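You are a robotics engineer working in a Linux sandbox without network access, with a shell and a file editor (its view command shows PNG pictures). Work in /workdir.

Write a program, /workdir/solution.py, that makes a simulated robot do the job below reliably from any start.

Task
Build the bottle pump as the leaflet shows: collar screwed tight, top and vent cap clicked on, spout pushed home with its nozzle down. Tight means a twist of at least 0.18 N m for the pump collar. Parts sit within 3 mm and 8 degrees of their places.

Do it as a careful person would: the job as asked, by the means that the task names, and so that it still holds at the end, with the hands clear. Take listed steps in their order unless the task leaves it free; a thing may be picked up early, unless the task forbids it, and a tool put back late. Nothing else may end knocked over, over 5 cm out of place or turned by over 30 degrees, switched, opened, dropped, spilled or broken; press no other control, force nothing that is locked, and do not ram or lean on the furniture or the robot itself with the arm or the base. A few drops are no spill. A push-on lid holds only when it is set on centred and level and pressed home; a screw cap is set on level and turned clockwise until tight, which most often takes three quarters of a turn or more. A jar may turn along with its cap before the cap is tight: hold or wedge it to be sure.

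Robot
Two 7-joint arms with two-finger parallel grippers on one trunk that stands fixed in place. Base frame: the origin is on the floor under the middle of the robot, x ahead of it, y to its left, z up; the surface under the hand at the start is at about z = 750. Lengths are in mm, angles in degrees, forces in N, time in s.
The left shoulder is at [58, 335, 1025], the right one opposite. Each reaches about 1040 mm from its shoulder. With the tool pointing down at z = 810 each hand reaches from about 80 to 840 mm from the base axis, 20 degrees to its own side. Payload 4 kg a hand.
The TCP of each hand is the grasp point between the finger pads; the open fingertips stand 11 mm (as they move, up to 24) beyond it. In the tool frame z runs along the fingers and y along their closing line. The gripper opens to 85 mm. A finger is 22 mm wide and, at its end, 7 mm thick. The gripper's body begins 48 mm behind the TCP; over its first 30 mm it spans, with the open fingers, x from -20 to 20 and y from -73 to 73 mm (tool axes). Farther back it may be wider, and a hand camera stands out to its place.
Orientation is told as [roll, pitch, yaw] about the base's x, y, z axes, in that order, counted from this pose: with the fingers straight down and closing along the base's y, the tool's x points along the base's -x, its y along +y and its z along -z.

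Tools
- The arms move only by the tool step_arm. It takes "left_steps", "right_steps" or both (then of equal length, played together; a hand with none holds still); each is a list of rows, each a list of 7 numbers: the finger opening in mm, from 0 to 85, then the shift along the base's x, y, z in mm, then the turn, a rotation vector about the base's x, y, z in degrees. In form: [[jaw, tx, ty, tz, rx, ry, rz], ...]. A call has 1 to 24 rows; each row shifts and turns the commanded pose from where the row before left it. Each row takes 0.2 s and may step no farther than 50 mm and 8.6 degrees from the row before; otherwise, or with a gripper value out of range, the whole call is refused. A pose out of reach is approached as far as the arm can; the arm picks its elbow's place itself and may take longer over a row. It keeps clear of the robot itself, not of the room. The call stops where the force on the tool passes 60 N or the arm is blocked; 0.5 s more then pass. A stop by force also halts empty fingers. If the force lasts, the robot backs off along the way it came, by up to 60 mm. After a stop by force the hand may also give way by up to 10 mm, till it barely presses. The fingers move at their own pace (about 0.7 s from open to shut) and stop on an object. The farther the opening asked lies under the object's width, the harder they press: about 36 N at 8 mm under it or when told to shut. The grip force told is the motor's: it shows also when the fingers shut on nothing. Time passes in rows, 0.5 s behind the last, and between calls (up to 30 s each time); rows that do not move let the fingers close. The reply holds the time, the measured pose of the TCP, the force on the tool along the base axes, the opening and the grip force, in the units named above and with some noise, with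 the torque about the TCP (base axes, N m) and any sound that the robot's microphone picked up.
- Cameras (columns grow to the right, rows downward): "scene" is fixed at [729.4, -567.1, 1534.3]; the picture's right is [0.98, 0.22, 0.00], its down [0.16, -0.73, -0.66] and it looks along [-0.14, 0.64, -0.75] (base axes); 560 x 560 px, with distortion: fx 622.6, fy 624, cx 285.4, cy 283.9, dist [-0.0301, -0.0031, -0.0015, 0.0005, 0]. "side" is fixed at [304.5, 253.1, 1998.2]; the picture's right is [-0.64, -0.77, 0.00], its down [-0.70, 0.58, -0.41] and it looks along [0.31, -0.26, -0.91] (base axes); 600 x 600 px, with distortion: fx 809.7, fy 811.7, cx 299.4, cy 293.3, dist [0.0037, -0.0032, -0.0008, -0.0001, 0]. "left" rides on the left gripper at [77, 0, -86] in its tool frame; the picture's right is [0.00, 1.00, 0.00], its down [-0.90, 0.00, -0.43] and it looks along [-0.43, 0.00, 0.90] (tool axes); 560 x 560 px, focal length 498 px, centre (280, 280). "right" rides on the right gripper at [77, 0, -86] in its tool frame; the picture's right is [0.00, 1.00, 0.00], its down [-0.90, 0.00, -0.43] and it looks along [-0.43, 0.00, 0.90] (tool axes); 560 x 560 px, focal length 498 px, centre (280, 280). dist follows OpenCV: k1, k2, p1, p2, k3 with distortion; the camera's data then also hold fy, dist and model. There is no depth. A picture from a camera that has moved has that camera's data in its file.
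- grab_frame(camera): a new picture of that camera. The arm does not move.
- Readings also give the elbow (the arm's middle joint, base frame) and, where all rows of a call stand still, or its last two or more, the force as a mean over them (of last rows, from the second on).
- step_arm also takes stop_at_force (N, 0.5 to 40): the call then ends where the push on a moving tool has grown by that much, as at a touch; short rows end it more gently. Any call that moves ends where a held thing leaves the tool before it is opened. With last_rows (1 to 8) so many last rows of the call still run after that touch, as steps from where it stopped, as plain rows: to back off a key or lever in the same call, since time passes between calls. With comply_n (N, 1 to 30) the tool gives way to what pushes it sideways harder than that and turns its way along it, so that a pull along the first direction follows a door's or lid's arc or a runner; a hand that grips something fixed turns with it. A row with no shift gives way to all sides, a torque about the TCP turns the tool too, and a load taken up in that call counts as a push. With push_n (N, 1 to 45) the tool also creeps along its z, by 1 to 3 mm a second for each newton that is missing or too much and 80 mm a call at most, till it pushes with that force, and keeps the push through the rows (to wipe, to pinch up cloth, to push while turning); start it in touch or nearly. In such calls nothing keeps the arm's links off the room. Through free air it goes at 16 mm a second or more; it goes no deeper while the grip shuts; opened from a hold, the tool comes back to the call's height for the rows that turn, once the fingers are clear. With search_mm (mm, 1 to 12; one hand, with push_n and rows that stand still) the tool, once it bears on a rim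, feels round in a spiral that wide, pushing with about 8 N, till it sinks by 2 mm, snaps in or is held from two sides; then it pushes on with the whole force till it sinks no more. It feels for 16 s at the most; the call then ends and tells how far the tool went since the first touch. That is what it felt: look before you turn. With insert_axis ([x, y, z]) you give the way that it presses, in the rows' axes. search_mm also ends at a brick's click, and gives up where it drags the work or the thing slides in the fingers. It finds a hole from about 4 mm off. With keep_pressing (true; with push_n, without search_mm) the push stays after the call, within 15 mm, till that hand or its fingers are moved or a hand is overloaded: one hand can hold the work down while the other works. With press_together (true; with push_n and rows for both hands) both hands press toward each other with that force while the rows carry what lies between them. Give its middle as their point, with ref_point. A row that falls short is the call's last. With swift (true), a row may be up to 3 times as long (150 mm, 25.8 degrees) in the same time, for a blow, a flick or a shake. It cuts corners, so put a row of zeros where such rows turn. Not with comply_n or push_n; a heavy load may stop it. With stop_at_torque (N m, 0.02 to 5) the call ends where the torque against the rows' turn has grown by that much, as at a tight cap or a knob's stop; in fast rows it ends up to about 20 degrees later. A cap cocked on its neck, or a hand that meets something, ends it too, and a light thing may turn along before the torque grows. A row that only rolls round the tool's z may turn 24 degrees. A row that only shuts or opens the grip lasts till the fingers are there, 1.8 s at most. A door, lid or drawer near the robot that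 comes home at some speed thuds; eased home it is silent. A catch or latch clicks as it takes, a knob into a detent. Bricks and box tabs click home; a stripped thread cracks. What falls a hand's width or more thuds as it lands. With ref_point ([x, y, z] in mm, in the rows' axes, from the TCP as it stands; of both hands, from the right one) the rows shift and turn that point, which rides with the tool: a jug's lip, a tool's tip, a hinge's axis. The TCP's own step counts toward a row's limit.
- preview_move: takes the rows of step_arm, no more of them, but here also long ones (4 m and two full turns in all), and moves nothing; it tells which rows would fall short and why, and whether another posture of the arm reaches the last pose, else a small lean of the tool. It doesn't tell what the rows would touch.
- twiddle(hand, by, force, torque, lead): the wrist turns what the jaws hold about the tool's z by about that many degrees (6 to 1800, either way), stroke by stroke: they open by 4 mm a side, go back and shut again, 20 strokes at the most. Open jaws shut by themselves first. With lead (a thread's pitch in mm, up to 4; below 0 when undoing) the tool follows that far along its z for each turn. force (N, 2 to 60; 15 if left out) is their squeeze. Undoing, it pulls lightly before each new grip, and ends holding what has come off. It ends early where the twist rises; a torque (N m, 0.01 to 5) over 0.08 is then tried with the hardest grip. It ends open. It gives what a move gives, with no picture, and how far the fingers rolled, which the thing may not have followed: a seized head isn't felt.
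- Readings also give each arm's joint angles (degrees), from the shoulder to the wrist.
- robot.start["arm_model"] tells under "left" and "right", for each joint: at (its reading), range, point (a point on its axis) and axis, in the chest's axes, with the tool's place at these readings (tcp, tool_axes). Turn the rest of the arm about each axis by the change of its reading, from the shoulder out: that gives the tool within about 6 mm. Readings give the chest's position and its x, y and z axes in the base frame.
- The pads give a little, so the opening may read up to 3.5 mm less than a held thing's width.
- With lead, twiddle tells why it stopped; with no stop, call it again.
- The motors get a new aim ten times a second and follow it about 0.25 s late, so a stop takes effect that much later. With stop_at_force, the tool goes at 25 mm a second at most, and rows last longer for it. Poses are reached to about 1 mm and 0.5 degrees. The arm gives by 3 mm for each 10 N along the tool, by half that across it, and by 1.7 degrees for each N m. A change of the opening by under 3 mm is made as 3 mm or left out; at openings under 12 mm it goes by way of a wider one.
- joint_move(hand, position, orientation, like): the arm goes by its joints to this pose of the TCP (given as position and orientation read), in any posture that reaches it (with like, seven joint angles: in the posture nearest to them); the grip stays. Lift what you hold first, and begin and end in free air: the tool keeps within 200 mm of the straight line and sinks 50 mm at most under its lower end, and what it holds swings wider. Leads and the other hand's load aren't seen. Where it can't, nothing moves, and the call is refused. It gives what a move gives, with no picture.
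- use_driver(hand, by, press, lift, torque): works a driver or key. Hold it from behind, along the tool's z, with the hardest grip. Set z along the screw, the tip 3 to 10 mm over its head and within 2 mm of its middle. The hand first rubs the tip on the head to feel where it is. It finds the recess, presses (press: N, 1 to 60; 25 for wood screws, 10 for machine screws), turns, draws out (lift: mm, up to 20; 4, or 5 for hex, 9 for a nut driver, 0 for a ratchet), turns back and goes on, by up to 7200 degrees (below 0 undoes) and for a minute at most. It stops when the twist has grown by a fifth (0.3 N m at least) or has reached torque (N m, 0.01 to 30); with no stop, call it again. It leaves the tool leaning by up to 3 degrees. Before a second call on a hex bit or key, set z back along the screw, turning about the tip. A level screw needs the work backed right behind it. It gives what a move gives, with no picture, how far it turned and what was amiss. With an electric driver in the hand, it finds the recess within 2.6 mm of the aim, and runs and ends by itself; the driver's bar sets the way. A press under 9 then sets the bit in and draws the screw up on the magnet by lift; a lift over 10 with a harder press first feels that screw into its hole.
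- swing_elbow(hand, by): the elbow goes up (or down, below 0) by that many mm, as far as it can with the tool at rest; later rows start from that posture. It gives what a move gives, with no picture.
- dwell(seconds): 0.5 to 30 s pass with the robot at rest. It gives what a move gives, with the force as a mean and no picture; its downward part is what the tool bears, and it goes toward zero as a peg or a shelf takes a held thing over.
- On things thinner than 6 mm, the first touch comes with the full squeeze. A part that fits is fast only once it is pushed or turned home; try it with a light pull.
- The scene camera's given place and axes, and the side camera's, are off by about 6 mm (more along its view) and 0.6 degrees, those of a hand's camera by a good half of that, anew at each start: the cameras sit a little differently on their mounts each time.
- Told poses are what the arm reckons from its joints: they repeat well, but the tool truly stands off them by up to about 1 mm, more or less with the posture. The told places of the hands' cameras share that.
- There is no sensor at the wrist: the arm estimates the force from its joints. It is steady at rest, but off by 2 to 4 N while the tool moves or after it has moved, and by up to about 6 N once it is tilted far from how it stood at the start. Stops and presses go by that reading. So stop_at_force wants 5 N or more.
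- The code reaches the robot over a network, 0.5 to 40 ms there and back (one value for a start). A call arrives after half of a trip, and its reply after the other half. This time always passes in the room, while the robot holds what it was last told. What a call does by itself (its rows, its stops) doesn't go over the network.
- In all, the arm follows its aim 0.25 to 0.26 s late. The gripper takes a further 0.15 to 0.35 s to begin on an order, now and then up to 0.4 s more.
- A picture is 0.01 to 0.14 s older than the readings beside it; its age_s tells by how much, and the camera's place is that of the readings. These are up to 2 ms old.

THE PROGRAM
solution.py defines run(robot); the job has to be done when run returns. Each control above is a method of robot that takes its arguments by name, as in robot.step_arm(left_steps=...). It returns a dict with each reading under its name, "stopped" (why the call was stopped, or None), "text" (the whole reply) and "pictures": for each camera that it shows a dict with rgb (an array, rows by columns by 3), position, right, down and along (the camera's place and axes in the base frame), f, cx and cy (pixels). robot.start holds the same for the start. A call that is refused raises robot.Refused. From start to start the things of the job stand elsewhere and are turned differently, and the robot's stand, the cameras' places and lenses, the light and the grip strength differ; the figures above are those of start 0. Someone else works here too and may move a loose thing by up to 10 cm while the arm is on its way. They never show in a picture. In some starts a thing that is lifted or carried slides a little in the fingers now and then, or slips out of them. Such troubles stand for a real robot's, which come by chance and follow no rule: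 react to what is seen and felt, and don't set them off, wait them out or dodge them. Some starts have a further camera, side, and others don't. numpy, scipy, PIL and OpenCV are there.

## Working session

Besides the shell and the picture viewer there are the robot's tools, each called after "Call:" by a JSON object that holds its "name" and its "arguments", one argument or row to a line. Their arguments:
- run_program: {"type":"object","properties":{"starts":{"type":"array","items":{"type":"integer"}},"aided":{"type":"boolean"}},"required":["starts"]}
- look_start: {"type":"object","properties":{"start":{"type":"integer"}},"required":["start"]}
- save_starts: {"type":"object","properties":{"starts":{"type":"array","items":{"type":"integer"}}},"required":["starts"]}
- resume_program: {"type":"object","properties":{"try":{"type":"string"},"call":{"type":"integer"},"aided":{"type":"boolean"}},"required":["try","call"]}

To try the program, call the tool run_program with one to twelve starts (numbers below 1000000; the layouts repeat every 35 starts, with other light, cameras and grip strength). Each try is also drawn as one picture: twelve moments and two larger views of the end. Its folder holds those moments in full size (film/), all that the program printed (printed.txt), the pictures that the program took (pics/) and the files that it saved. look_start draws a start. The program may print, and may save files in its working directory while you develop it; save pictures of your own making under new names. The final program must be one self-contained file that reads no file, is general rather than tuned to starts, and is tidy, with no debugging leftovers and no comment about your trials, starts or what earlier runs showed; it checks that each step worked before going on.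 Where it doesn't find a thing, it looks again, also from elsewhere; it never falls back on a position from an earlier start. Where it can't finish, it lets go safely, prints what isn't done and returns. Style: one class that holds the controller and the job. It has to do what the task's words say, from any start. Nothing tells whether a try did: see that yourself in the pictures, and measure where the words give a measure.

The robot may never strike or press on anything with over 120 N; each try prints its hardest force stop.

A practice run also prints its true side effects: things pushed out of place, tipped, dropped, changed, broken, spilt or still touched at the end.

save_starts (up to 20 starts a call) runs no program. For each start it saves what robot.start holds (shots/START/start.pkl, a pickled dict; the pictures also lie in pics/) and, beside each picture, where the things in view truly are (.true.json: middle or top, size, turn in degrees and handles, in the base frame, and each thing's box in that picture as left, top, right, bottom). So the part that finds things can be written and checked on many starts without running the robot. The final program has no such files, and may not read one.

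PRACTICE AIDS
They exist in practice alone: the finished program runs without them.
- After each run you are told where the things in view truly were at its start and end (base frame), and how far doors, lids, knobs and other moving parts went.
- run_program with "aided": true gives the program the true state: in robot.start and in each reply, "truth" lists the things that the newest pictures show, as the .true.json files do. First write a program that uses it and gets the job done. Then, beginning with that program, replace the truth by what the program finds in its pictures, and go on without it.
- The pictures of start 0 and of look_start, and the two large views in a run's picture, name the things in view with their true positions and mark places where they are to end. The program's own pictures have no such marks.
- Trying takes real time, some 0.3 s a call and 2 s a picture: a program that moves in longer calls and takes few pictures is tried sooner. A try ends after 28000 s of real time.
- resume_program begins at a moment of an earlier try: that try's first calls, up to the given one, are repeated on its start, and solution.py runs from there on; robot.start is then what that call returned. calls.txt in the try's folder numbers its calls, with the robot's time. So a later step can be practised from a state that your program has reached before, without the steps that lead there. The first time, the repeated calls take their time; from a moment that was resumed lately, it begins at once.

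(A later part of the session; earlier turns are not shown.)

```bash
cd /workdir && sed -n 420,800p solution.py
```

```text
            return view.camera @ inverse(pose(p[:3], turn(p[3:6]))) @ inverse(view.camera) @ shown

        for view, camera in zip(views, told):
            view.camera = camera @ mount
        groups = [(view, shape, partial(place, view=view, k=k), ()) for k, view in enumerate(views)]
        p, support = adjust(groups, [3] * 3 + [0.15] * 3 + [3, 3, 0, 3] + [0.15] * 3 * len(views), (reach,))
        mount = mount @ pose(p[:3], turn(p[3:6]))
        T = pose(T[:3, 3] + p[6:9], turn(Z * p[9]) @ T[:3, :3])
    return mount, T, support


# ------------------------------------------------------------ finding things

TINTS = {"grey": (-0.05, 0.01), "wood": (0.05, -0.28), "orange": (0.53, -0.67), "green": (-0.68, -0.44), "blue": (-0.41, 0.49)}
TWO_ENDED = ("vent cap", "valve", "spring cap", "bellows", "collar", "top")


def colour_map(view, colour):
    """From 0 to 1: how well each pixel suits a colour. "open" marks what the hand leaves in sight."""
    if colour not in view.maps:
        level = np.log(view.image + 8)
        tint = level[..., ::2] - level[..., 1:2]
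        few, plain = tint[::8, ::8].reshape(-1, 1, 2), np.array([TINTS["grey"], TINTS["wood"]])
        cast = np.zeros(2)
        for _ in range(3):
            nearest = np.argmin(((few - cast - plain) ** 2).sum(2), 1)
            cast = np.median(few[:, 0] - plain[nearest], axis=0)
        odds = {name: np.exp(-((tint - np.float32(cast + t)) ** 2).sum(2) / 0.04) + 1e-20 for name, t in TINTS.items()}
        total = sum(odds.values())
        maps = {name: odd / total for name, odd in odds.items()}
        light = level[..., 2] - np.median(level[..., 2])
        scale = view.f / max(view.camera[2, 3] - TABLE - 40, 60)
        on_wood = cv2.morphologyEx(cv2.blur(maps["wood"], (9, 9)), cv2.MORPH_CLOSE, np.ones((int(40 * scale) * 2 + 1,) * 2))
        maps["white"] = maps["grey"] * np.clip((light + 0.5 * on_wood) / 0.45, 0, 1)
        maps["dark"] = maps["grey"] * np.clip(-light / 0.55, 0, 1)
        disc = cv2.getStructuringElement(cv2.MORPH_ELLIPSE, (int(1.6 * scale) * 2 + 3,) * 2)
        thin = cv2.morphologyEx(level[..., 2], cv2.MORPH_CLOSE, disc) - cv2.morphologyEx(level[..., 2], cv2.MORPH_OPEN, disc)
        maps["wire"] = (maps["grey"] + maps["wood"]) * np.clip((thin - np.median(thin)) / 0.25, 0, 1)
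        maps["open"] = np.ones(light.shape, np.float32)
        for boxes, T in view.blockers:
            for solid in boxes:
                corners = project(view, apply(T, solid_points(solid, 999)))
                cv2.fillConvexPoly(maps["open"], cv2.convexHull(corners.astype(np.int32)), 0)
        maps["open"] = cv2.erode(maps["open"], np.ones((25, 25)))
        view.maps.update(maps)
    return view.maps[colour]


def colour_share(view, name, T, blockers):
    """How well the picture has the part's colour where it would show at pose T."""
    points = apply(T, surface(name, 3.0)[0])
    uv = project(view, points)
    keep = in_frame(view, uv) & ~hidden(points, view.camera[:3, 3], [(SHAPES[name], T), *view.blockers, *blockers])
    return sample(colour_map(view, SHAPES[name][0].colour), uv[keep]).sum() / max(keep.sum(), 1)


def colour_layer(views, grid, colour, height):
    """A colour map merged from several views on a level grid."""
    total, count = 0, 0
    for view in views:
        K = np.array([[view.f, 0, view.centre[0]], [0, view.f, view.centre[1]], [0, 0, 1]])
        H = K @ inverse(view.camera)[:3] @ [[grid.cell, 0, grid.low[0]], [0, grid.cell, grid.low[1]], [0, 0, height], [0, 0, 1]]
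        values, seen = (cv2.warpPerspective(colour_map(view, key), H, grid.size, flags=cv2.INTER_LINEAR | cv2.WARP_INVERSE_MAP)
                        for key in (colour, "open"))
        seen *= H[2, 0] * np.arange(grid.size[0]) + H[2, 1] * np.arange(grid.size[1])[:, None] + H[2, 2] > 0
        total, count = total + values * seen, count + seen
    return total / np.maximum(count, 0.5)


def make_grid(low, high, cell):
    return Record(low=np.array(low, float), cell=cell, size=tuple(int(n) for n in (np.array(high) - low) / cell + 1))


def cells_of(grid, points):
    """Row and column indices of the points, held within the grid."""
    cells = np.clip(np.round((points[:, :2] - grid.low) / grid.cell).astype(int), 0, np.array(grid.size) - 1)
    return cells[:, 1], cells[:, 0]


def colour_kernels(points, colours, cell):
    """Seen from above: each colour, its mean height, and a kernel that weighs its patches against their surroundings."""
    reach = (int(np.abs(points[:, :2]).max() / cell) + 6) * cell
    grid = make_grid((-reach, -reach), (reach + 0.1, reach + 0.1), cell)
    order = np.argsort(points[:, 2])
    uppermost = np.full(grid.size, -1)
    uppermost[cells_of(grid, points[order])] = order
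    for colour in np.unique(colours):
        patch = (uppermost >= 0) & (colours[uppermost] == colour)
        if patch.sum() > 3:
            distance = cv2.distanceTransform(np.uint8(~patch), cv2.DIST_L2, 3)
            halo = (distance > 1.5) & (distance < 4.5)
            yield colour, points[uppermost[patch], 2].mean(), np.float32(patch / patch.sum() - halo / halo.sum())


def colour_matches(views, grid, cloud, attitudes, taken, peaks, floor=TABLE + 2):
    """(score, pose) pairs, best first, for coloured points resting on the floor in one of the attitudes.

    Nothing is looked for where there are taken points.
    """
    blocked = np.zeros(grid.size[::-1], np.uint8)
    blocked[cells_of(grid, taken)] = 1
    free = cv2.dilate(blocked, np.ones((3, 3))) == 0
    layer = lru_cache(None)(lambda colour, height: colour_layer(views, grid, colour, height))
    found = []
    for R in attitudes:
        points = cloud[0] @ R.T
        foot = np.r_[points[:, :2].mean(0), points[:, 2].min() - floor]
        score = free * np.mean([cv2.filter2D(layer(colour, 5 * round(height / 5)), -1, kernel, borderType=cv2.BORDER_CONSTANT)
                                for colour, height, kernel in colour_kernels(points - foot, cloud[1], grid.cell)], axis=0)
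        for _ in range(peaks):
            _, peak, _, at = cv2.minMaxLoc(score)
            found.append((peak, pose(np.r_[grid.low + grid.cell * np.array(at), 0] - foot, R)))
            cv2.circle(score, at, int(12 / grid.cell), -1, -1)
    return sorted(found, key=lambda pair: -pair[0])


def cloud_of(places, gap=2.0):
    """Surface points of the things at their places."""
    return np.vstack([np.zeros((0, 3))] + [apply(T, surface(name, gap)[0]) for name, T in places.items()])


def middle(name):
    points = surface(name)[0]
    return (points.min(0) + points.max(0)) / 2


def stands(T):
    return angle(T[:3, 2], Z) < 35


def flipped(name, T):
    """The part in the same place with its ends swapped."""
    return T @ pose(2 * middle(name)[2] * Z, turn(X * 180))


def best(fits):
    """The (pose, support) pair with the most support."""
    return max(fits, key=lambda pair: pair[1])


def fit_part(views, name, T, leeway, axes, pivot, blockers=()):
    """As fit, about a pivot in the base frame; the spring's wire may begin anywhere round its axis."""
    guesses = [T @ pose(R=turn(Z * spin)) for spin in range(0, 360, 60 if name == "spring" else 360)]
    return best(fit(views, SHAPES[name], guess, leeway, axes, apply(inverse(guess), pivot), blockers) for guess in guesses)


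def refine(views, name, T, extras=()):
    """The pose near T of a loose part, and its support; extras are solids fitted to the part."""
    lying, axes = abs(T[2, 2]) < 0.9, T[:3, :3]
    if name == "spring":
        leeway, axes = (4, 4, 1.5, 1, 1, 60), np.eye(3)
        if lying:
            leeway, axes = (4, 4, 1.5, 60, 1, 8), turn(Z * bearing(T[:3, 2]))
    elif name == "spout":
        leeway = (4, 4, 4, 20, 4, 6)
    else:
        tilt = 8 if lying else 3
        leeway = (4, 4, 4, tilt, tilt, 2 * tilt * (name == "body"))
    return fit(views, SHAPES[name] + list(extras), T, leeway, axes, middle(name))


def settled(views, name, T, tray):
    """The part's pose near T: flat on the table or in the tray, unless the views show it leaning on the tray's edge."""
    T, support = refine(views, name, T)
    if name == "spout" or not stands(T):
        return T
    beyond = 0 if tray is None else (np.abs(apply(inverse(tray), T[:3, 3])[:2]) - SHAPES["tray"][0].high[:2]).max()
    lift, centre = middle(name)[2] * Z, apply(T, middle(name)[2] * Z)
    sight = unit(centre - views[-1].camera[:3, 3])
    centre += sight * (TABLE + TRAY_FLOOR * (beyond < 0) + lift[2] - centre[2]) / sight[2]
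    flat = pose(centre - lift, swing(T[:3, 2], Z) @ T[:3, :3])
    flat, flat_support = fit_part(views, name, flat, [2, 2, 0, 0, 0, 6], np.eye(3), centre)
    return T if abs(beyond) < PARTS[name].width / 2 + 12 and support > flat_support + 0.04 else flat


def find_furniture(views):
    """The places of the tray and of the leaflet, as far as the views show them."""
    grid, places = make_grid(*WORKSPACE, 5), {}
    headings = [turn(Z * yaw) for yaw in range(-180, 0, 2)]
    score, T = colour_matches(views, grid, surface("tray", 4.5), headings, cloud_of({}), 1, TABLE)[0]
    if score > 0.4:
        T, _ = fit(views, SHAPES["tray"][1:5], T, [3, 3, 0, 0, 0, 1])
        ends = (T, T @ pose(R=turn(Z * 180)))
        places["tray"] = max(ends, key=lambda end: fit(views, SHAPES["tray"][5:], end, [2, 2, 2, 0, 0, 0])[1])
    strips = np.array(list(product(range(-208, 209, 4), range(-18, 19, 4), [0])), float)
    colours = np.where(strips[:, 1] > 0, "grey", "wood")
    near_tray = np.vstack([cloud_of(places, 4.5) + (x, y, 0) for x, y in product((-20, 20), repeat=2)])
    score, T = colour_matches(views, grid, (strips, colours), headings[25:66], near_tray, 1, TABLE)[0]
    if score > 0.25:
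        places["leaflet"] = fit(views, SHAPES["leaflet"], T, [3, 3, 0, 0, 0, 1])[0]
    return places


def attitudes(name, tilt=0):
    """The ways in which a part may rest: as it is laid out, or tilted from that by so many degrees."""
    round_about = [turn(Z * yaw) for yaw in range(0, 360, 10)]
    if name == "spout":
        return [R @ turn(X * roll) for R in round_about for roll in (0, 60, 95, 120, -60, -95, -120)]
    if name == "body":
        return [R @ turn(Y * 97) @ turn(Z * spin) for R in round_about for spin in (90, -90)] if tilt else round_about
    return [R @ turn(Y * tilt) for R in {0: round_about[:1], 45: round_about[::2], 90: round_about[:18]}[tilt]]


def taken_by(places, name):
    """Points of the things among which a part cannot be."""
    return cloud_of({key: T for key, T in places.items() if key not in ("tray", name)})


def candidates(views, grid, name, ways, taken, floor=TABLE + 2, extras=(), either_end=False):
    """(merit, pose) pairs for a part that rests on the grid in one of these ways, away from the taken points."""
    matches = colour_matches(views, grid, painted_points(SHAPES[name] + list(extras)), ways, taken, 4, floor)
    for k, (score, T) in enumerate(matches[:4]):
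        if k == 0 or score > 0.5 * matches[0][0]:
            for guess in [T, flipped(name, T)][:1 + either_end]:
                found, support = refine(views, name, guess, extras)
                yield np.sqrt(max(score, 0)) * support ** 2 * (0.96 if found[2, 2] < -0.7 else 1), found


def find_part(views, grid, name, ways, taken, floor=TABLE + 2):
    return max(candidates(views, grid, name, ways, taken, floor), key=lambda pair: pair[0])


def find_stray(views, grid, name, taken, extras=(), close=False):
    """The likeliest (merit, pose) of a part that may have fallen any way up, not where the views show the taken points.

    Close views also show if it leans on something; in them, a pose that explains more edges counts for more.
    """
    def rank(pair):
        edges = sum(len(visible_edges(view, SHAPES[name], pair[1])[0]) for view in views) if close else 1
        return pair[0] * np.sqrt(edges)

    for view in views:
        uv, free = project(view, taken), np.ones_like(colour_map(view, "open"))
        free[tuple(uv[in_frame(view, uv, 0)].astype(int).T[::-1])] = 0
        view.maps["open"] *= cv2.morphologyEx(free, cv2.MORPH_OPEN, np.ones((11, 11)))
    tilts = (0,) if name == "spout" else (0, 45, 90) if close and name in TWO_ENDED else (0, 90)
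    return max((pair for tilt in tilts
                for pair in candidates(views, grid, name, attitudes(name, tilt), taken, extras=extras, either_end=name in TWO_ENDED)), key=rank)


def grid_around(name, T):
    points = apply(T, surface(name)[0])
    return make_grid(points.min(0)[:2] - 25, points.max(0)[:2] + 25, 2)


def find_again(views, name, T, taken):
    """(merit, pose) of a part that is expected to rest as at T."""
    return find_part(views, grid_around(name, T), name, [T[:3, :3]], taken, apply(T, surface(name)[0])[:, 2].min())


# ------------------------------------------------------------------ planning

WRIST, NEAREST, REACH = 310, 268, 726
EYE = np.array([77.0, 0.0, -86.0])
HAND_BOXES = [box(low, high, "dark") for low, high in (((-20, -45, -80), (20, 45, -48)), ((-45, -45, -310), (45, 45, -80)),
                                                       ((58, -22, -108), (96, 22, -68)), ((0, -45, -190), (96, 45, -140)),
                                                       ((-70, -35, -140), (0, 35, -110)))]


def part(width, tips, band, seat=(0, 0, 0), press=6, slack=3.5):
    """width: between the pads; tips: of the fingers, and band: the middle of what they can hold, above its foot;
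    seat: of its foot on the body, met within slack when it is pressed down."""
    return Record(width=width, tips=tips, band=band, seat=np.array(seat, float), press=press, slack=slack)


PARTS = {
    "body": part(50, 72, 82),
    "top": part(52, 4, 8, (0, 0, 133.4), press=20, slack=1),
    "collar": part(58, 4, 8, (0, 0, 90), slack=1.5),
    "bellows": part(42, 24, 32, (0, 0, 84), press=11),
    "valve": part(14, 18, 25, (0, 0, 78)),
    "vent cap": part(16, 3, 9, PEG, press=16, slack=1),
    "spout": part(12, 0, 0),
    "spring cap": part(30, 4, 10, (0, 0, 112)),
    "spring": part(28.4, 19, 24, (0, 0, 78), slack=5),
}
SCREWED, PITCH = 81, 3
PLUG = 25
FUTILE = 100


@lru_cache(None)
def hand_points(opening):
    return np.vstack([solid_points(solid, 15) for solid in finger_shape(opening) + HAND_BOXES])


def clearance(tool, opening, points):
    """The least gap between the hand and the points or the table."""
    q = apply(inverse(tool), points[np.abs(points - tool[:3, 3]).max(1) < 330])
    gaps = [np.linalg.norm(np.maximum(np.maximum(b.low - q, q - b.high), 0), axis=1).min(initial=99)
            for b in finger_shape(opening) + HAND_BOXES]
    return min(*gaps, apply(tool, hand_points(opening))[:, 2].min() - TABLE)


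def grip_pose(tips, R, width):
    """The tool's pose with the middle of the fingertips at a point."""
    return pose(tips - R[:, 2] * fingertip(width), R)


def camera_pose(target, R, distance):
    """The tool's pose with its camera facing a point."""
    return pose(target - R @ (EYE + distance * np.array([-0.43, 0, 0.903])), R)


def standing_grasps(name, T):
    """(cost, tool pose) of grasps from above, along the part's axis or leaning from it."""
    spec, axis = PARTS[name], T[:3, 2]
    for lean in (0, 8, -8, 16, -16, 24, -24, 32, 40):
        for extra in (0, 4):
            height = spec.tips + 11 * abs(np.sin(np.radians(lean))) + extra
            for yaw in range(0, 360, 15):
                R = swing(Z, axis) @ tool_axes(yaw, lean)
                yield abs(lean) / 8 + (lean < 0) / 2 + extra / 2, grip_pose(T[:3, 3] + axis * height, R, spec.width)


def resting(name, R, spot):
    """The pose of a part that rests on the table in attitude R, its middle over the spot."""
    return pose(np.r_[spot - (R @ middle(name))[:2], TABLE - (surface(name, 4.0)[0] @ R[2]).min()], R)


def pitched(held, pitch):
    """The attitude of a held part that is stood upright and then pitched about the fingers' closing line."""
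    axis = held[:3, 2]
    across = unit(Y - axis * axis[1])
    return turn(Y * pitch) @ np.array([np.cross(across, axis), across, axis]) @ held[:3, :3]


def fallen_grasps(name, T):
    """Grasps of a part on its side or its head; all but the futile ones can set it down a quarter turn nearer to upright."""
    spec, lying, hand = PARTS[name], abs(T[2, 2]) < 0.7, hand_points(PARTS[name].width + 11)
    yaws = bearing(T[:3, 2]) + np.arange(0, 360, 180 if lying else 45)
    level = np.eye(3) if lying else swing(Z * np.sign(T[2, 2]), T[:3, 2])
    for yaw, lean in product(yaws, (-44, -38, -32, -26, -13, 0, 13, 26, 46, 52, 58, 64)):
        R = level @ tool_axes(yaw, lean)
        for depth, aside in product((2, 4, 7, 10), (0, -3, 3, -6, 6, -8, 8)):
            G = grip_pose(apply(T, Z * spec.band) + R[:, 2] * depth + R[:, 0] * aside, R, spec.width)
            if apply(G, hand)[:, 2].min() > TABLE - 1:
                held = inverse(G) @ T
                room = max(apply(resting(name, pitched(held, pitch), (0, 0)) @ inverse(held), hand)[:, 2].min() - TABLE
                           for pitch in ([0] if lying else [90, -90]))
                yield (FUTILE if room < -1 else 1.5 * max(3 - room, 0)) + abs(aside) / 4 + (10 - depth) / 3, G


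def spout_grasps(T):
    """Grasps across the tube; those near its middle, with the camera over the nozzle end, can put it in directly."""
    along = T[:3, 0]
    level = swing(unit(along * [1, 1, 0]), along)
    for flip, lean, roll in product((0, 180), (0, -10, 10, -20, 20, -30, 30), (0, 8, -8, 16, -16, 28, -28)):
        R = level @ tool_axes(bearing(along) + 180 + flip, lean, roll)
        for x, depth in product((58, 50, 68, 77, 43, 11), (11, 7, 4, 1)):
            regrasp = flip > 0 or lean > 0 or x < 50
            cost = 7 * regrasp + abs(lean) / 8 + abs(roll) / 10 + min(abs(x - 58) / 10, 2) + (11 - depth) / 3
            yield cost, grip_pose(apply(T, (x, 0, 0)) + R[:, 2] * depth, R, PARTS["spout"].width)


def pushes(name, T, others):
    """(cost, tool pose) of shut fingers beside a part, the tool's x toward free room; a part that could roll goes along its axis."""
    points = apply(T, surface(name, 5.0)[0])
    centre, floor = apply(T, middle(name)), points[:, 2].min()
    walls = KDTree(others[others[:, 2] > floor + 7, :2])
    for yaw in range(0, 360, 15):
        way = tool_axes(yaw)[:, 0]
        gaps = np.array([walls.query((points + way * far)[:, :2], distance_upper_bound=20)[0] for far in (12, 24, 36)]).clip(0, 20)
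        rolling = abs(np.cross(way, T[:3, 2])[2]) * (name != "spout")
        for height in (3, 8):
            tips = np.r_[(centre - way * (((centre - points) @ way).max() + 17))[:2], floor + height]
            yield 40 * (gaps < 2).mean() + 5 - gaps[-1].min() / 4 + 8 * rolling + height / 3 - way[0], grip_pose(tips, tool_axes(yaw), 0)


def tilt_and_twist(start, goal):
    """The turn that swings the tool to its new direction, and the twist about that direction which is then left."""
    tilt = swing(start[:3, 2], goal[:3, 2])
    return turn_of(tilt), turn_of((tilt @ start[:3, :3]).T @ goal[:3, :3])[2]


def between(start, goal, pace=40.0, long_way=False):
    """Poses along the straight line; the tool swings and twists evenly."""
    tilt, twist = tilt_and_twist(start, goal)
    twist -= long_way * 360 * np.sign(twist)
    shift = goal[:3, 3] - start[:3, 3]
    n = int(max(np.linalg.norm(shift) / pace, (np.linalg.norm(tilt) + abs(twist)) / min(8.0, pace))) + 1
```

```bash
cd /workdir && sed -n 800,1290p solution.py
```

```text
    n = int(max(np.linalg.norm(shift) / pace, (np.linalg.norm(tilt) + abs(twist)) / min(8.0, pace))) + 1
    return [pose(start[:3, 3] + shift * k, turn(tilt * k) @ start[:3, :3] @ turn(Z * twist * k)) for k in np.linspace(0, 1, n + 1)]


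def steps_through(poses, pace=40.0):
    """(shift, turn) steps that lead through the poses."""
    fine = poses[:1] + [T for a, b in zip(poses, poses[1:]) if not np.allclose(a, b) for T in between(a, b, pace)[1:]]
    return [(b[:3, 3] - a[:3, 3], turn_of(b[:3, :3] @ a[:3, :3].T)) for a, b in zip(fine, fine[1:])]


def lifted(poses, carried, obstacles, low):
    """The poses raised till the carried points pass over the obstacles; if low, they also sink where there is room."""
    grid = make_grid(*WORKSPACE, 6)
    heights = np.full(grid.size[::-1], TABLE, np.float32)
    np.maximum.at(heights, cells_of(grid, obstacles), obstacles[:, 2])
    heights = cv2.dilate(heights, np.ones((7, 7)))
    heights += 12 + (heights - TABLE) / 5 if low else 18
    needs = np.array([(heights[cells_of(grid, c)] - c[:, 2]).max() for c in (apply(T, carried) for T in poses)])
    ends = [0, -1] if low else slice(None)
    needs[ends] = np.maximum(needs[ends], 0)
    apart = np.abs(np.subtract.outer(np.arange(len(poses)), np.arange(len(poses))))
    return [shifted(T, Z * lift) for T, lift in zip(poses, (needs - apart * (25 if low else 12)).max(1))]


# ------------------------------------------------------------ controller, job

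HANDS = ("left", "right")
SIDE = {"left": 1, "right": -1}
OTHER = {"left": "right", "right": "left"}
TOWARD_RIGHT, TOWARD_LEFT = -95, 85
EASY_JOINTS = [0, 15, -10, 110, 5, 55, 0]
WRIST_BEND = 5
FOUND = 0.12
ATTEMPTS = 10


class PumpBuilder:
    """A step that goes wrong raises RuntimeError; persist() then takes stock and tries it again."""

    def __init__(self, robot):
        self.robot = robot
        self.state = robot.start
        self.troubles = (RuntimeError, LookupError, ValueError, robot.Refused)
        self.shoulder = {hand: np.array(robot.start["arm_model"][hand]["point"][1]) + robot.start["chest position"]
                         for hand in HANDS}
        self.opening = {hand: 85.0 for hand in HANDS}
        self.mount = {hand: pose() for hand in HANDS}
        self.places = {}        # things on the table, in the base frame
        self.fitted = {}        # parts on the pump, in the body's frame
        self.clicked = set()    # parts that were heard to snap on
        self.missing = set()    # parts that are not where they were last seen
        self.strays = set()     # parts that have been missing, and may lie any way up
        self.load = None        # the part being carried: its hand, name and pose in the tool's frame
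        self.steadying = False  # whether the right hand holds the pump
        self.choice = []        # the hand and pose chosen last
        self.unlucky = []       # choices that were followed by trouble
        self.least_merit = FOUND
        self.heard = ""
        self.survey_views = []

    # ---- readings and plain moves

    def call(self, control, **arguments):
        reply = getattr(self.robot, control)(**arguments)
        self.state = {**self.state, "heard": "", **reply}
        self.heard += str(self.state["heard"])
        return reply.get("stopped")

    def tool(self, hand):
        R = Rotation.from_euler("xyz", self.state[hand + "_orientation"], degrees=True).as_matrix()
        return pose(self.state[hand + "_position"], R @ DOWN)

    def width(self, hand):
        return self.state[hand + "_gripper_width"]

    def force(self, hand):
        return np.array(self.state[hand + "_wrist_force"])

    def play(self, hand, steps, **options):
        """Runs (shift, turn) steps; returns why they were stopped, or None."""
        rows = [[float(v) for v in (self.opening[hand], *shift, *rotation)] for shift, rotation in steps]
        stopped = None
        while rows and not stopped:
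            stopped, rows = self.call("step_arm", **{hand + "_steps": rows[:24]}, **options), rows[24:]
        if self.load and self.has_slipped_out():
            lost, self.load = self.load, None
            self.places[lost.name] = self.tool(lost.hand) @ lost.pose
            self.missing.add(lost.name)
            raise RuntimeError(f"the {lost.name} has left the fingers")
        return stopped

    def has_slipped_out(self):
        return self.width(self.load.hand) < PARTS[self.load.name].width - 4.5

    def carries(self, hand):
        return self.load is not None and self.load.hand == hand

    def rest(self, hand, rows=1):
        self.play(hand, [(np.zeros(3), np.zeros(3))] * rows)

    def jaws(self, hand, opening):
        self.opening[hand] = float(np.clip(opening, 0, 85))
        self.rest(hand)

    def open_if_empty(self, hand):
        if not self.carries(hand):
            self.opening[hand] = 85.0

    def is_at(self, hand, goal, mm, degrees):
        miss = inverse(self.tool(hand)) @ goal
        return np.linalg.norm(miss[:3, 3]) < mm and np.linalg.norm(turn_of(miss[:3, :3])) < degrees

    def follow(self, hand, steps, goal):
        """Plays steps that lead to the goal, and sees that the hand gets there."""
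        stopped = self.play(hand, steps)
        if stopped or not self.is_at(hand, goal, 6, 4):
            raise RuntimeError(f"the {hand} hand did not get to {goal[:3, 3].round()} ({stopped or 'out of reach'})")

    def glide(self, hand, goal, pace=40.0):
        self.follow(hand, steps_through([self.tool(hand), goal], pace), goal)

    def creep(self, hand, goal):
        """Moves slowly along the tool to the goal; tells whether it got there before it touched anything."""
        self.play(hand, steps_through([self.tool(hand), goal], 5), stop_at_force=8)
        return (goal[:3, 3] - self.tool(hand)[:3, 3]) @ goal[:3, 2] < 2.5

    def nudge(self, hand, shift, pace=40.0, **options):
        n = int(np.linalg.norm(shift) / pace) + 1
        return self.play(hand, [(np.asarray(shift, float) / n, np.zeros(3))] * n, **options)

    def settle(self, hand, goal, within=0.4):
        for _ in range(4):
            if not self.is_at(hand, goal, within, 0.5):
                self.glide(hand, goal)

    def can_play(self, hand, steps):
        """Asks the robot whether the arm can follow the steps."""
        size = len(steps) // 24 + 1
        rows = []
        for k in range(0, len(steps), size):
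            R = np.eye(3)
            for _, rotation in steps[k:k + size]:
                R = turn(rotation) @ R
            rows.append([float(v) for v in (self.opening[hand], *sum(s for s, _ in steps[k:k + size]), *turn_of(R))])
        return not rows or "fall short" not in self.robot.preview_move(**{hand + "_steps": rows})["text"]

    # ---- moves among the things

    def things(self):
        return {**self.places, **{name: self.places["body"] @ T for name, T in self.fitted.items() if "body" in self.places}}

    def cloud_without(self, name):
        return cloud_of({key: T for key, T in self.things().items() if key != name}, 3.0)

    def route(self, hand, *goals):
        """Steps over everything to the first goal, if the arm can follow them and go on to the other goals.

        The hand turns the way that does not wind the wrist up. A part is carried slowly, and no higher than need be.
        """
        start, goal, loaded = self.tool(hand), goals[0], self.carries(hand)
        sweep = wrap(bearing(goal[:3, 3] - self.shoulder[hand]) - bearing(start[:3, 3] - self.shoulder[hand]))
        long_way = abs(self.winding(hand, start) + tilt_and_twist(start, goal)[1] + sweep - self.winding(hand, goal)) > 180
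        poses = self.raised(hand, between(start, goal, 29, long_way), loaded and "body" not in self.missing)
        steps = steps_through([start, *poses, goal], 16 if loaded else 40)
        return steps if self.can_play(hand, steps + steps_through(list(goals))) else None

    def raised(self, hand, poses, low=False):
        carried = hand_points(self.opening[hand])
        if self.carries(hand):
            carried = np.vstack([carried, apply(self.load.pose, surface(self.load.name, 6)[0])])
        return lifted(poses, carried, cloud_of(self.things(), 4.0), low)

    def travel(self, hand, *goals):
        """Goes over everything to the first of the goals that the arm can reach, from a fresh posture if need be."""
        for afresh in (False, True):
            if afresh:
                self.unwind(hand)
            for goal in goals:
                steps = self.route(hand, goal)
                if steps is not None:
                    return self.follow(hand, steps, goal)
        raise RuntimeError(f"the {hand} arm has no way to where it is needed")

    def parked(self, hand):
        return pose((350, 380 * SIDE[hand], 1000), tool_axes(180))

    def park(self, hand):
        if not self.is_at(hand, self.parked(hand), 10, 10):
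            self.open_if_empty(hand)
            self.travel(hand, self.parked(hand))

    def unwind(self, hand):
        """Parks an arm by its joints, in a posture that leaves each of them room to turn."""
        easy = np.abs(np.array(self.state[hand + "_joint angles"]) - EASY_JOINTS).max() < 60
        if not (easy and self.is_at(hand, self.parked(hand), 10, 10)):
            self.nudge(hand, Z * max(TABLE + 250 - self.tool(hand)[2, 3], 0))
            self.nudge(hand, (Z / 5 - X) * max(self.tool(hand)[0, 3] - 550, 0))
            with suppress(self.robot.Refused):
                self.call("joint_move", hand=hand, position=self.parked(hand)[:3, 3].tolist(), orientation=[0, 0, 180], like=EASY_JOINTS)

    def make_room(self, hand):
        """Takes the other arm out of the way."""
        if hand == "right":
            self.unsteady()
        if not self.steadying:
            self.park(OTHER[hand])

    def within_reach(self, hand, T):
        return NEAREST < np.linalg.norm(T[:3, 3] - WRIST * T[:3, 2] - self.shoulder[hand]) < REACH

    def winding(self, hand, T):
        """How far a tool pose twists the wrist from its middle."""
        easy = swing(-Z, T[:3, 2]) @ tool_axes(bearing(T[:3, 3] - self.shoulder[hand]) + 180)
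        return turn_of(easy.T @ T[:3, :3])[2]

    def strain(self, hand, T):
        """How awkward a tool pose is for the arm; infinite if out of reach, or if the forearm would sweep low over the pump."""
        twist, wrist = abs(self.winding(hand, T)), apply(T, -WRIST * Z)
        crossing = wrist[2] < TABLE + 250 and SIDE[hand] * wrist[1] < 110
        reached = self.within_reach(hand, T) and self.within_reach(hand, shifted(T, 50 * (Z - T[:3, 2])))
        return (twist / 100) ** 2 if twist < 150 and reached and not crossing else np.inf

    def choose(self, name, options, width, margin, wanted=5.0, least=0.8):
        """The (cost, hand, tool pose) option that best combines a low cost, an easy posture and room for the hand.

        The hand needs room both shut to the width and opened by the margin. Choices that ended in trouble cost more.
        """
        def alike(hand, T, choices):
            return sum(hand == other and np.abs(T - U)[:3, :3].max() < 0.3 and np.abs(T - U).max() < 25 for other, U in choices)

        queue = [(cost + self.strain(hand, T) + 2 * alike(hand, T, self.unlucky), k, None) for k, (cost, hand, T) in enumerate(options)]
        heapify(queue)
        everything, others = cloud_of(self.things(), 3.0), self.cloud_without(name)
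        refused = []
        while queue and queue[0][0] < np.inf and len(refused) < 8:
            cost, k, gap = heappop(queue)
            _, hand, T = options[k]
            if alike(hand, T, refused):
                continue
            if gap is None:
                gap = min(clearance(T, width + margin, everything), clearance(T, width, others))
                if gap > least and clearance(T, width + 3, everything) > 0:
                    heappush(queue, (cost + 1.2 * max(wanted - gap, 0), k, gap))
                continue
            self.make_room(hand)
            if self.route(hand, T @ pose(-50 * Z), T) is not None:
                self.choice = [(hand, T)]
                return hand, T
            refused.append((hand, T))
        return None, None

    # ---- looking

    def look(self, hand):
        self.rest(hand)
        self.call("grab_frame", camera=hand)
        return make_view(self.state["pictures"][hand], self.mount[hand], self.tool(hand), self.width(hand))

    def view_from_above(self, hand, x, y, height, ahead=0.0):
        """Looks down from over (x, y), or from as near to that as the arm reaches, at a point that far ahead of it."""
        outward = unit((np.array([x, y, 0]) - self.shoulder[hand]) * [1, 1, 0])
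        eyes = [np.array([x, y, TABLE + height]) - back * outward for back in sorted(range(-200, 500, 40), key=abs)]
        goals = [camera_pose(eye, swing(-Z, (x + ahead, y, TABLE) - eye) @ tool_axes(180 - 90 * SIDE[hand], 25.5), 0) for eye in eyes]
        self.open_if_empty(hand)
        self.travel(hand, *[goal for goal in goals if self.within_reach(hand, goal)][:6])
        view = self.look(hand)
        if self.carries(hand):
            points = surface(self.load.name)[0]
            view.blockers.append(([box(points.min(0), points.max(0), "dark")], view.tool @ self.load.pose))
        return view

    def survey(self):
        """Looks over the table."""
        self.unwind("right")
        self.unwind("left")
        self.survey_views = [self.view_from_above("left", 620, y, 450, ahead)
                             for y, ahead in ((420, -20), (290, 70), (160, -20), (30, 70), (-100, 0))]
        self.read_survey()

    def read_survey(self):
        """Notes the furniture, and the parts that have no place yet, as far as the survey shows them."""
        self.places.update(find_furniture(self.survey_views))
        for name in [name for name in PARTS if name not in self.places]:
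            merit, T = find_part(self.survey_views, make_grid(*WORKSPACE, 2.5), name, attitudes(name), taken_by(self.places, name))
            if merit > FOUND:
                self.places[name] = T
        self.missing = set(PARTS) - set(self.places)

    def search(self, name, decoys=()):
        """Finds a missing part: around its last place, then all over the table from both sides, but not at the decoys.

        After a search in vain, a fainter likeness will do.
        """
        self.missing.add(name)
        self.strays.add(name)
        self.unsteady()
        rounds = [("left", [(x, y, 430) for y in (460, 240, 20)]) for x in (680, 400)]
        rounds += [("right", [(x, y, 430) for y in (20, -200, -420)]) for x in (680, 400)]
        if name in self.places:
            x, y = apply(self.places[name], middle(name))[:2]
            hand = self.load.hand if self.load else "left" if y > -60 else "right"
            rounds.insert(0, (hand, [(x, y + 60, 380), (x, y - 60, 380)]))
        others, extras = (self.places, self.fittings()) if name == "body" else (self.things(), ())
        for hand, stations in rounds:
            self.make_room(hand)
            views = [self.view_from_above(hand, *station) for station in stations]
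            spots = np.array(stations)[:, :2]
            grid = make_grid(spots.min(0) - 260, spots.max(0) + 260, 2.5)
            merit, T = find_stray(views, grid, name, np.vstack([taken_by(others, name), *decoys]), extras)
            if merit > self.least_merit:
                self.places[name] = T
                self.missing.remove(name)
                if name == "body" and stands(T):
                    self.places[name] = upright(T)
                    self.strays.remove(name)
                return
        self.least_merit = max(0.75 * self.least_merit, FOUND / 2)
        raise RuntimeError(f"the {name} is nowhere to be seen")

    def fittings(self, without=None):
        """The solids of the parts on the pump, in the body's frame."""
        return [Record(**{**vars(solid), "frame": T @ solid.frame})
                for name, T in self.fitted.items() for solid in SHAPES[name] if name not in ("spring", without)]

    def locate_pump(self, view, without=None):
        """Finds the pump near its last place, leaving a doubtful part out of account."""
        blockers = [(SHAPES[without], self.places["body"] @ self.fitted[without])] if without in self.fitted else []
        if self.load:
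            blockers.append((SHAPES[self.load.name], view.tool @ self.load.pose))
        shape = SHAPES["body"] + self.fittings(without)
        T, support = fit([view], shape, self.places["body"], [4, 4, 0, 0, 0, 4], blockers=blockers)
        if support < 0.42 or not stands(T):
            self.missing.add("body")
            raise RuntimeError("the pump is not where it stood")
        self.places["body"] = T

    def locate_load(self, view):
        """Finds how the part sits in the fingers, where it may have swivelled or slid; if by much, it counts as fallen."""
        name, before, axes = self.load.name, view.tool @ self.load.pose, view.tool[:3, :3]
        tips = apply(view.tool, Z * fingertip(PARTS[name].width))

        def best_fit(guesses, *leeways):
            return best(fit_part([view], name, guess, leeway, axes, tips) for guess, leeway in product(guesses, leeways))

        (T, support), slid = (best_fit([before], [1.5, 1, slide, 0.3, 0.3, 1], [1.5, 1, slide, 1, 1 if name == "spring" else 4, 1])
                              for slide in (0.4, 5))
        if abs((slid[0] - before)[:3, 3] @ axes[:, 2]) > (3.5 if name == "spring" else 2) and slid[1] > support + 0.01:
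            T, support = slid
        if support < 0.42:
            far = best_fit([moved(shifted(before, axes @ (aside, 0, down)), np.r_[0, 0, 0, 0, swivel, 0], axes, tips)
                            for aside, down, swivel in product((-12, 0, 12), (2, 10, 18), (-36, -18, 0, 18, 36))], [4, 1, 4, 1, 8, 1])
            if far[1] > support + 0.1:
                T, support = far
        if name in self.strays and name in TWO_ENDED:
            reverse = best_fit([flipped(name, T)], [1.5, 1, 2, 1, 4, 1])
            if reverse[1] > support + 0.05:
                T, support = reverse
        if support > 0.33:
            self.load.pose = inverse(view.tool) @ T
        axis, aside = 0 if name == "spout" else 2, (apply(T, middle(name)) - apply(before, middle(name))) @ axes[:, 0]
        self.load.fallen |= support <= 0.33 or angle(T[:3, axis], before[:3, axis]) > 15 or abs(aside) > 10

    def sight_on_pump(self, name, T, back=0):
        """Looks down on the pump; returns the pose near T at which a part is seen there, or None."""
        hand = "left" if self.steadying else min(HANDS, key=lambda side: np.linalg.norm(self.tool(side)[:3, 3] - T[:3, 3]))
        self.make_room(hand)
        self.opening[hand] = 85.0
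        R = tool_axes(bearing(-self.tool(hand)[:3, 0]))
        self.travel(hand, pose(np.r_[T[:2, 3], self.pump_top() + 42] - back * R[:, 0], R))
        view, on_body = self.look(hand), inverse(self.places["body"]) @ T
        self.locate_pump(view, without=name)
        body = self.places["body"]
        T, pump = body @ on_body, [(SHAPES["body"] + self.fittings(name), body)]
        T, support = fit_part([view], name, T, [0.6, 0.6, 2.5, 2, 2, 0], np.eye(3), T[:3, 3], pump)
        merit = np.sqrt(colour_share(view, name, T, pump)) * support ** 2
        return T if merit > FOUND else None

    def pump_top(self):
        return cloud_of({name: T for name, T in self.things().items() if name == "body" or name in self.fitted})[:, 2].max()

    def calibrate(self, hand):
        """Learns how the hand's camera sits from four views of the body."""
        self.make_room(hand)
        self.opening[hand] = 85.0
        body, views = self.places["body"], []
        for yaw, lean, distance in ((90, 0, 190), (180, 25, 260), (240, -25, 200), (270, 0, 190)):
            R = tool_axes(bearing(body[:3, 3] - self.shoulder[hand]) + yaw, lean)
            self.travel(hand, camera_pose(body[:3, 3] + Z * 80, R, distance))
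            views.append(self.look(hand))
        mount, body, support = fit_mount(views, SHAPES["body"], body)
        if support < 0.45:
            self.missing.add("body")
            raise RuntimeError("the body did not stand still for the camera")
        self.mount[hand], self.places["body"] = self.mount[hand] @ mount, body
        if hand == "left":
            for view in self.survey_views:
                view.camera = view.camera @ mount
            for name in set(PARTS) & set(self.places) - {"body"}:
                self.places[name] = refine(self.survey_views, name, self.places[name])[0]
            self.read_survey()

    # ---- picking and laying down

    def plan_grasp(self, name, hands, target=None):
        """The hand, its pose and its opening for taking a part; the jaws open less where there is little room."""
        T = self.places[name]
        grasps = spout_grasps(T) if name == "spout" else standing_grasps(name, T) if stands(T) else fallen_grasps(name, T)
        toll = 8 if name in ("spout", "vent cap") else 0.5
        options = [(cost + toll * (hand == "right"), hand, G) for cost, G in grasps for hand in hands]
        if target is not None and stands(T):
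            options = [(cost + self.strain(hand, target @ inverse(T) @ G), hand, G) for cost, hand, G in options]
        for limit, (margin, least, graze) in product((FUTILE, np.inf), ((23, 3, 0), (11, 2, 0), (7, 0.5, 1.5))[name != "body":]):
            raised = [(cost, hand, shifted(G, Z * graze)) for cost, hand, G in options if cost < limit]
            hand, goal = self.choose(name, raised, PARTS[name].width, margin, least=least)
            if hand:
                return hand, shifted(goal, -Z * graze), float(PARTS[name].width + margin)
        if name in self.strays and apply(T, surface(name)[0])[:, 2].min() < TABLE + 20:
            self.push_clear(name)
        self.missing.add(name)
        raise RuntimeError(f"there is no way to take hold of the {name}")

    def push_clear(self, name):
        """Slides a part away from whatever leaves the fingers no room to take it."""
        options = [(cost, hand, T @ pose(R=turn(Z * twist))) for cost, T in pushes(name, self.places[name], self.cloud_without(name))
                   for hand in HANDS for twist in (0, 90, 180, 270)]
        hand, goal = self.choose(name, options, 0, 0, wanted=3)
        if hand:
            self.opening[hand] = 0.0
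            self.travel(hand, shifted(goal, Z * 40))
            if self.creep(hand, goal):
                way = unit((apply(self.places[name], middle(name)) - goal[:3, 3]) * [1, 1, 0])
                self.nudge(hand, way * 45, 3, stop_at_force=10)
                self.nudge(hand, -way * 5)
            self.nudge(hand, Z * 60)

    def sightings(self, hand, name, stations, finder):
        """Looks at a part from each station (a list of tool poses that would do); tells whether it stayed where it was seen."""
        taken = taken_by(self.places if name == "body" else self.things(), name)
        self.opening[hand], views = 85.0, []
        for station in stations:
            self.travel(hand, *station)
            views.append(self.look(hand))
            last = self.places[name]
            merit, T = finder(views, last, taken)
            if merit < self.least_merit:
                self.missing.add(name)
                return False
            self.places[name] = T
        self.places[name] = settled(views, name, T, self.places.get("tray"))
        first, second = (apply(U, middle(name)) for U in (last, T))
        return np.linalg.norm(np.cross(second - first, unit(first - views[0].camera[:3, 3]))) < 6

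    def inspect(self, name, target=None):
        """Two close looks on the way to a grasp; returns the hand that took them if the part is there."""
        hand, goal, _ = self.plan_grasp(name, HANDS, target)
        rise = (apply(self.places[name], surface(name)[0])[:, 2].max() - goal[2, 3] + 36) / -goal[2, 2]
        aside = 50 * np.sign((self.shoulder[hand] - goal[:3, 3]) @ goal[:3, 1])
        stations = [[goal @ pose((0, aside * share, -rise - 55 * share)) for share in shares] for shares in ((1, 0.6, 0.3), (0,))]
        return self.sightings(hand, name, stations, lambda views, T, taken: find_again(views[-1:], name, T, taken)) and [hand]

    def inspect_stray(self, name, leans):
        """Looks at a part that may lie any way up, with the tool at each of the leans; returns the hands if it is there."""
        points, centre = apply(self.places[name], surface(name, 8.0)[0]), apply(self.places[name], middle(name))
        others = [(SHAPES[key], T) for key, T in self.things().items() if key not in (name, "tray")]
        hand = "left" if centre[1] > -60 else "right"
        self.make_room(hand)
        self.opening[hand] = 85.0

        def awkwardness(T):
            return self.strain(hand, T) + T[2, 3] / 30 + 8 * hidden(points, apply(T, EYE), others).mean()

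        def station(wanted):
            distance, poses = 135 + np.ptp(surface(name)[0], axis=0).max(), []
            for lean in (wanted, 48, 25):
                around = [self.raised(hand, [camera_pose(centre, tool_axes(yaw, lean), distance)])[0] for yaw in range(0, 360, 30)]
                poses += sorted((T for T in around if self.within_reach(hand, T)), key=awkwardness)[:6]
            return poses

        def finder(views, T, taken):
            return find_stray(views, grid_around(name, T), name, taken, self.fittings() if name == "body" else (), close=True)

        return self.sightings(hand, name, [station(lean) for lean in leans], finder) and HANDS

    def pick(self, name, target=None):
        """Takes a part with the hand that suits it, and that can bring it to the target pose if there is one."""
        self.unsteady()
        for hand in HANDS:
            if self.state[hand + "_joint angles"][WRIST_BEND] < 0:
                self.unwind(hand)
        decoys = []
        for leans in ((25, -10), (-10, 25), (25, -10), (5, -15), (25, -10)):
```

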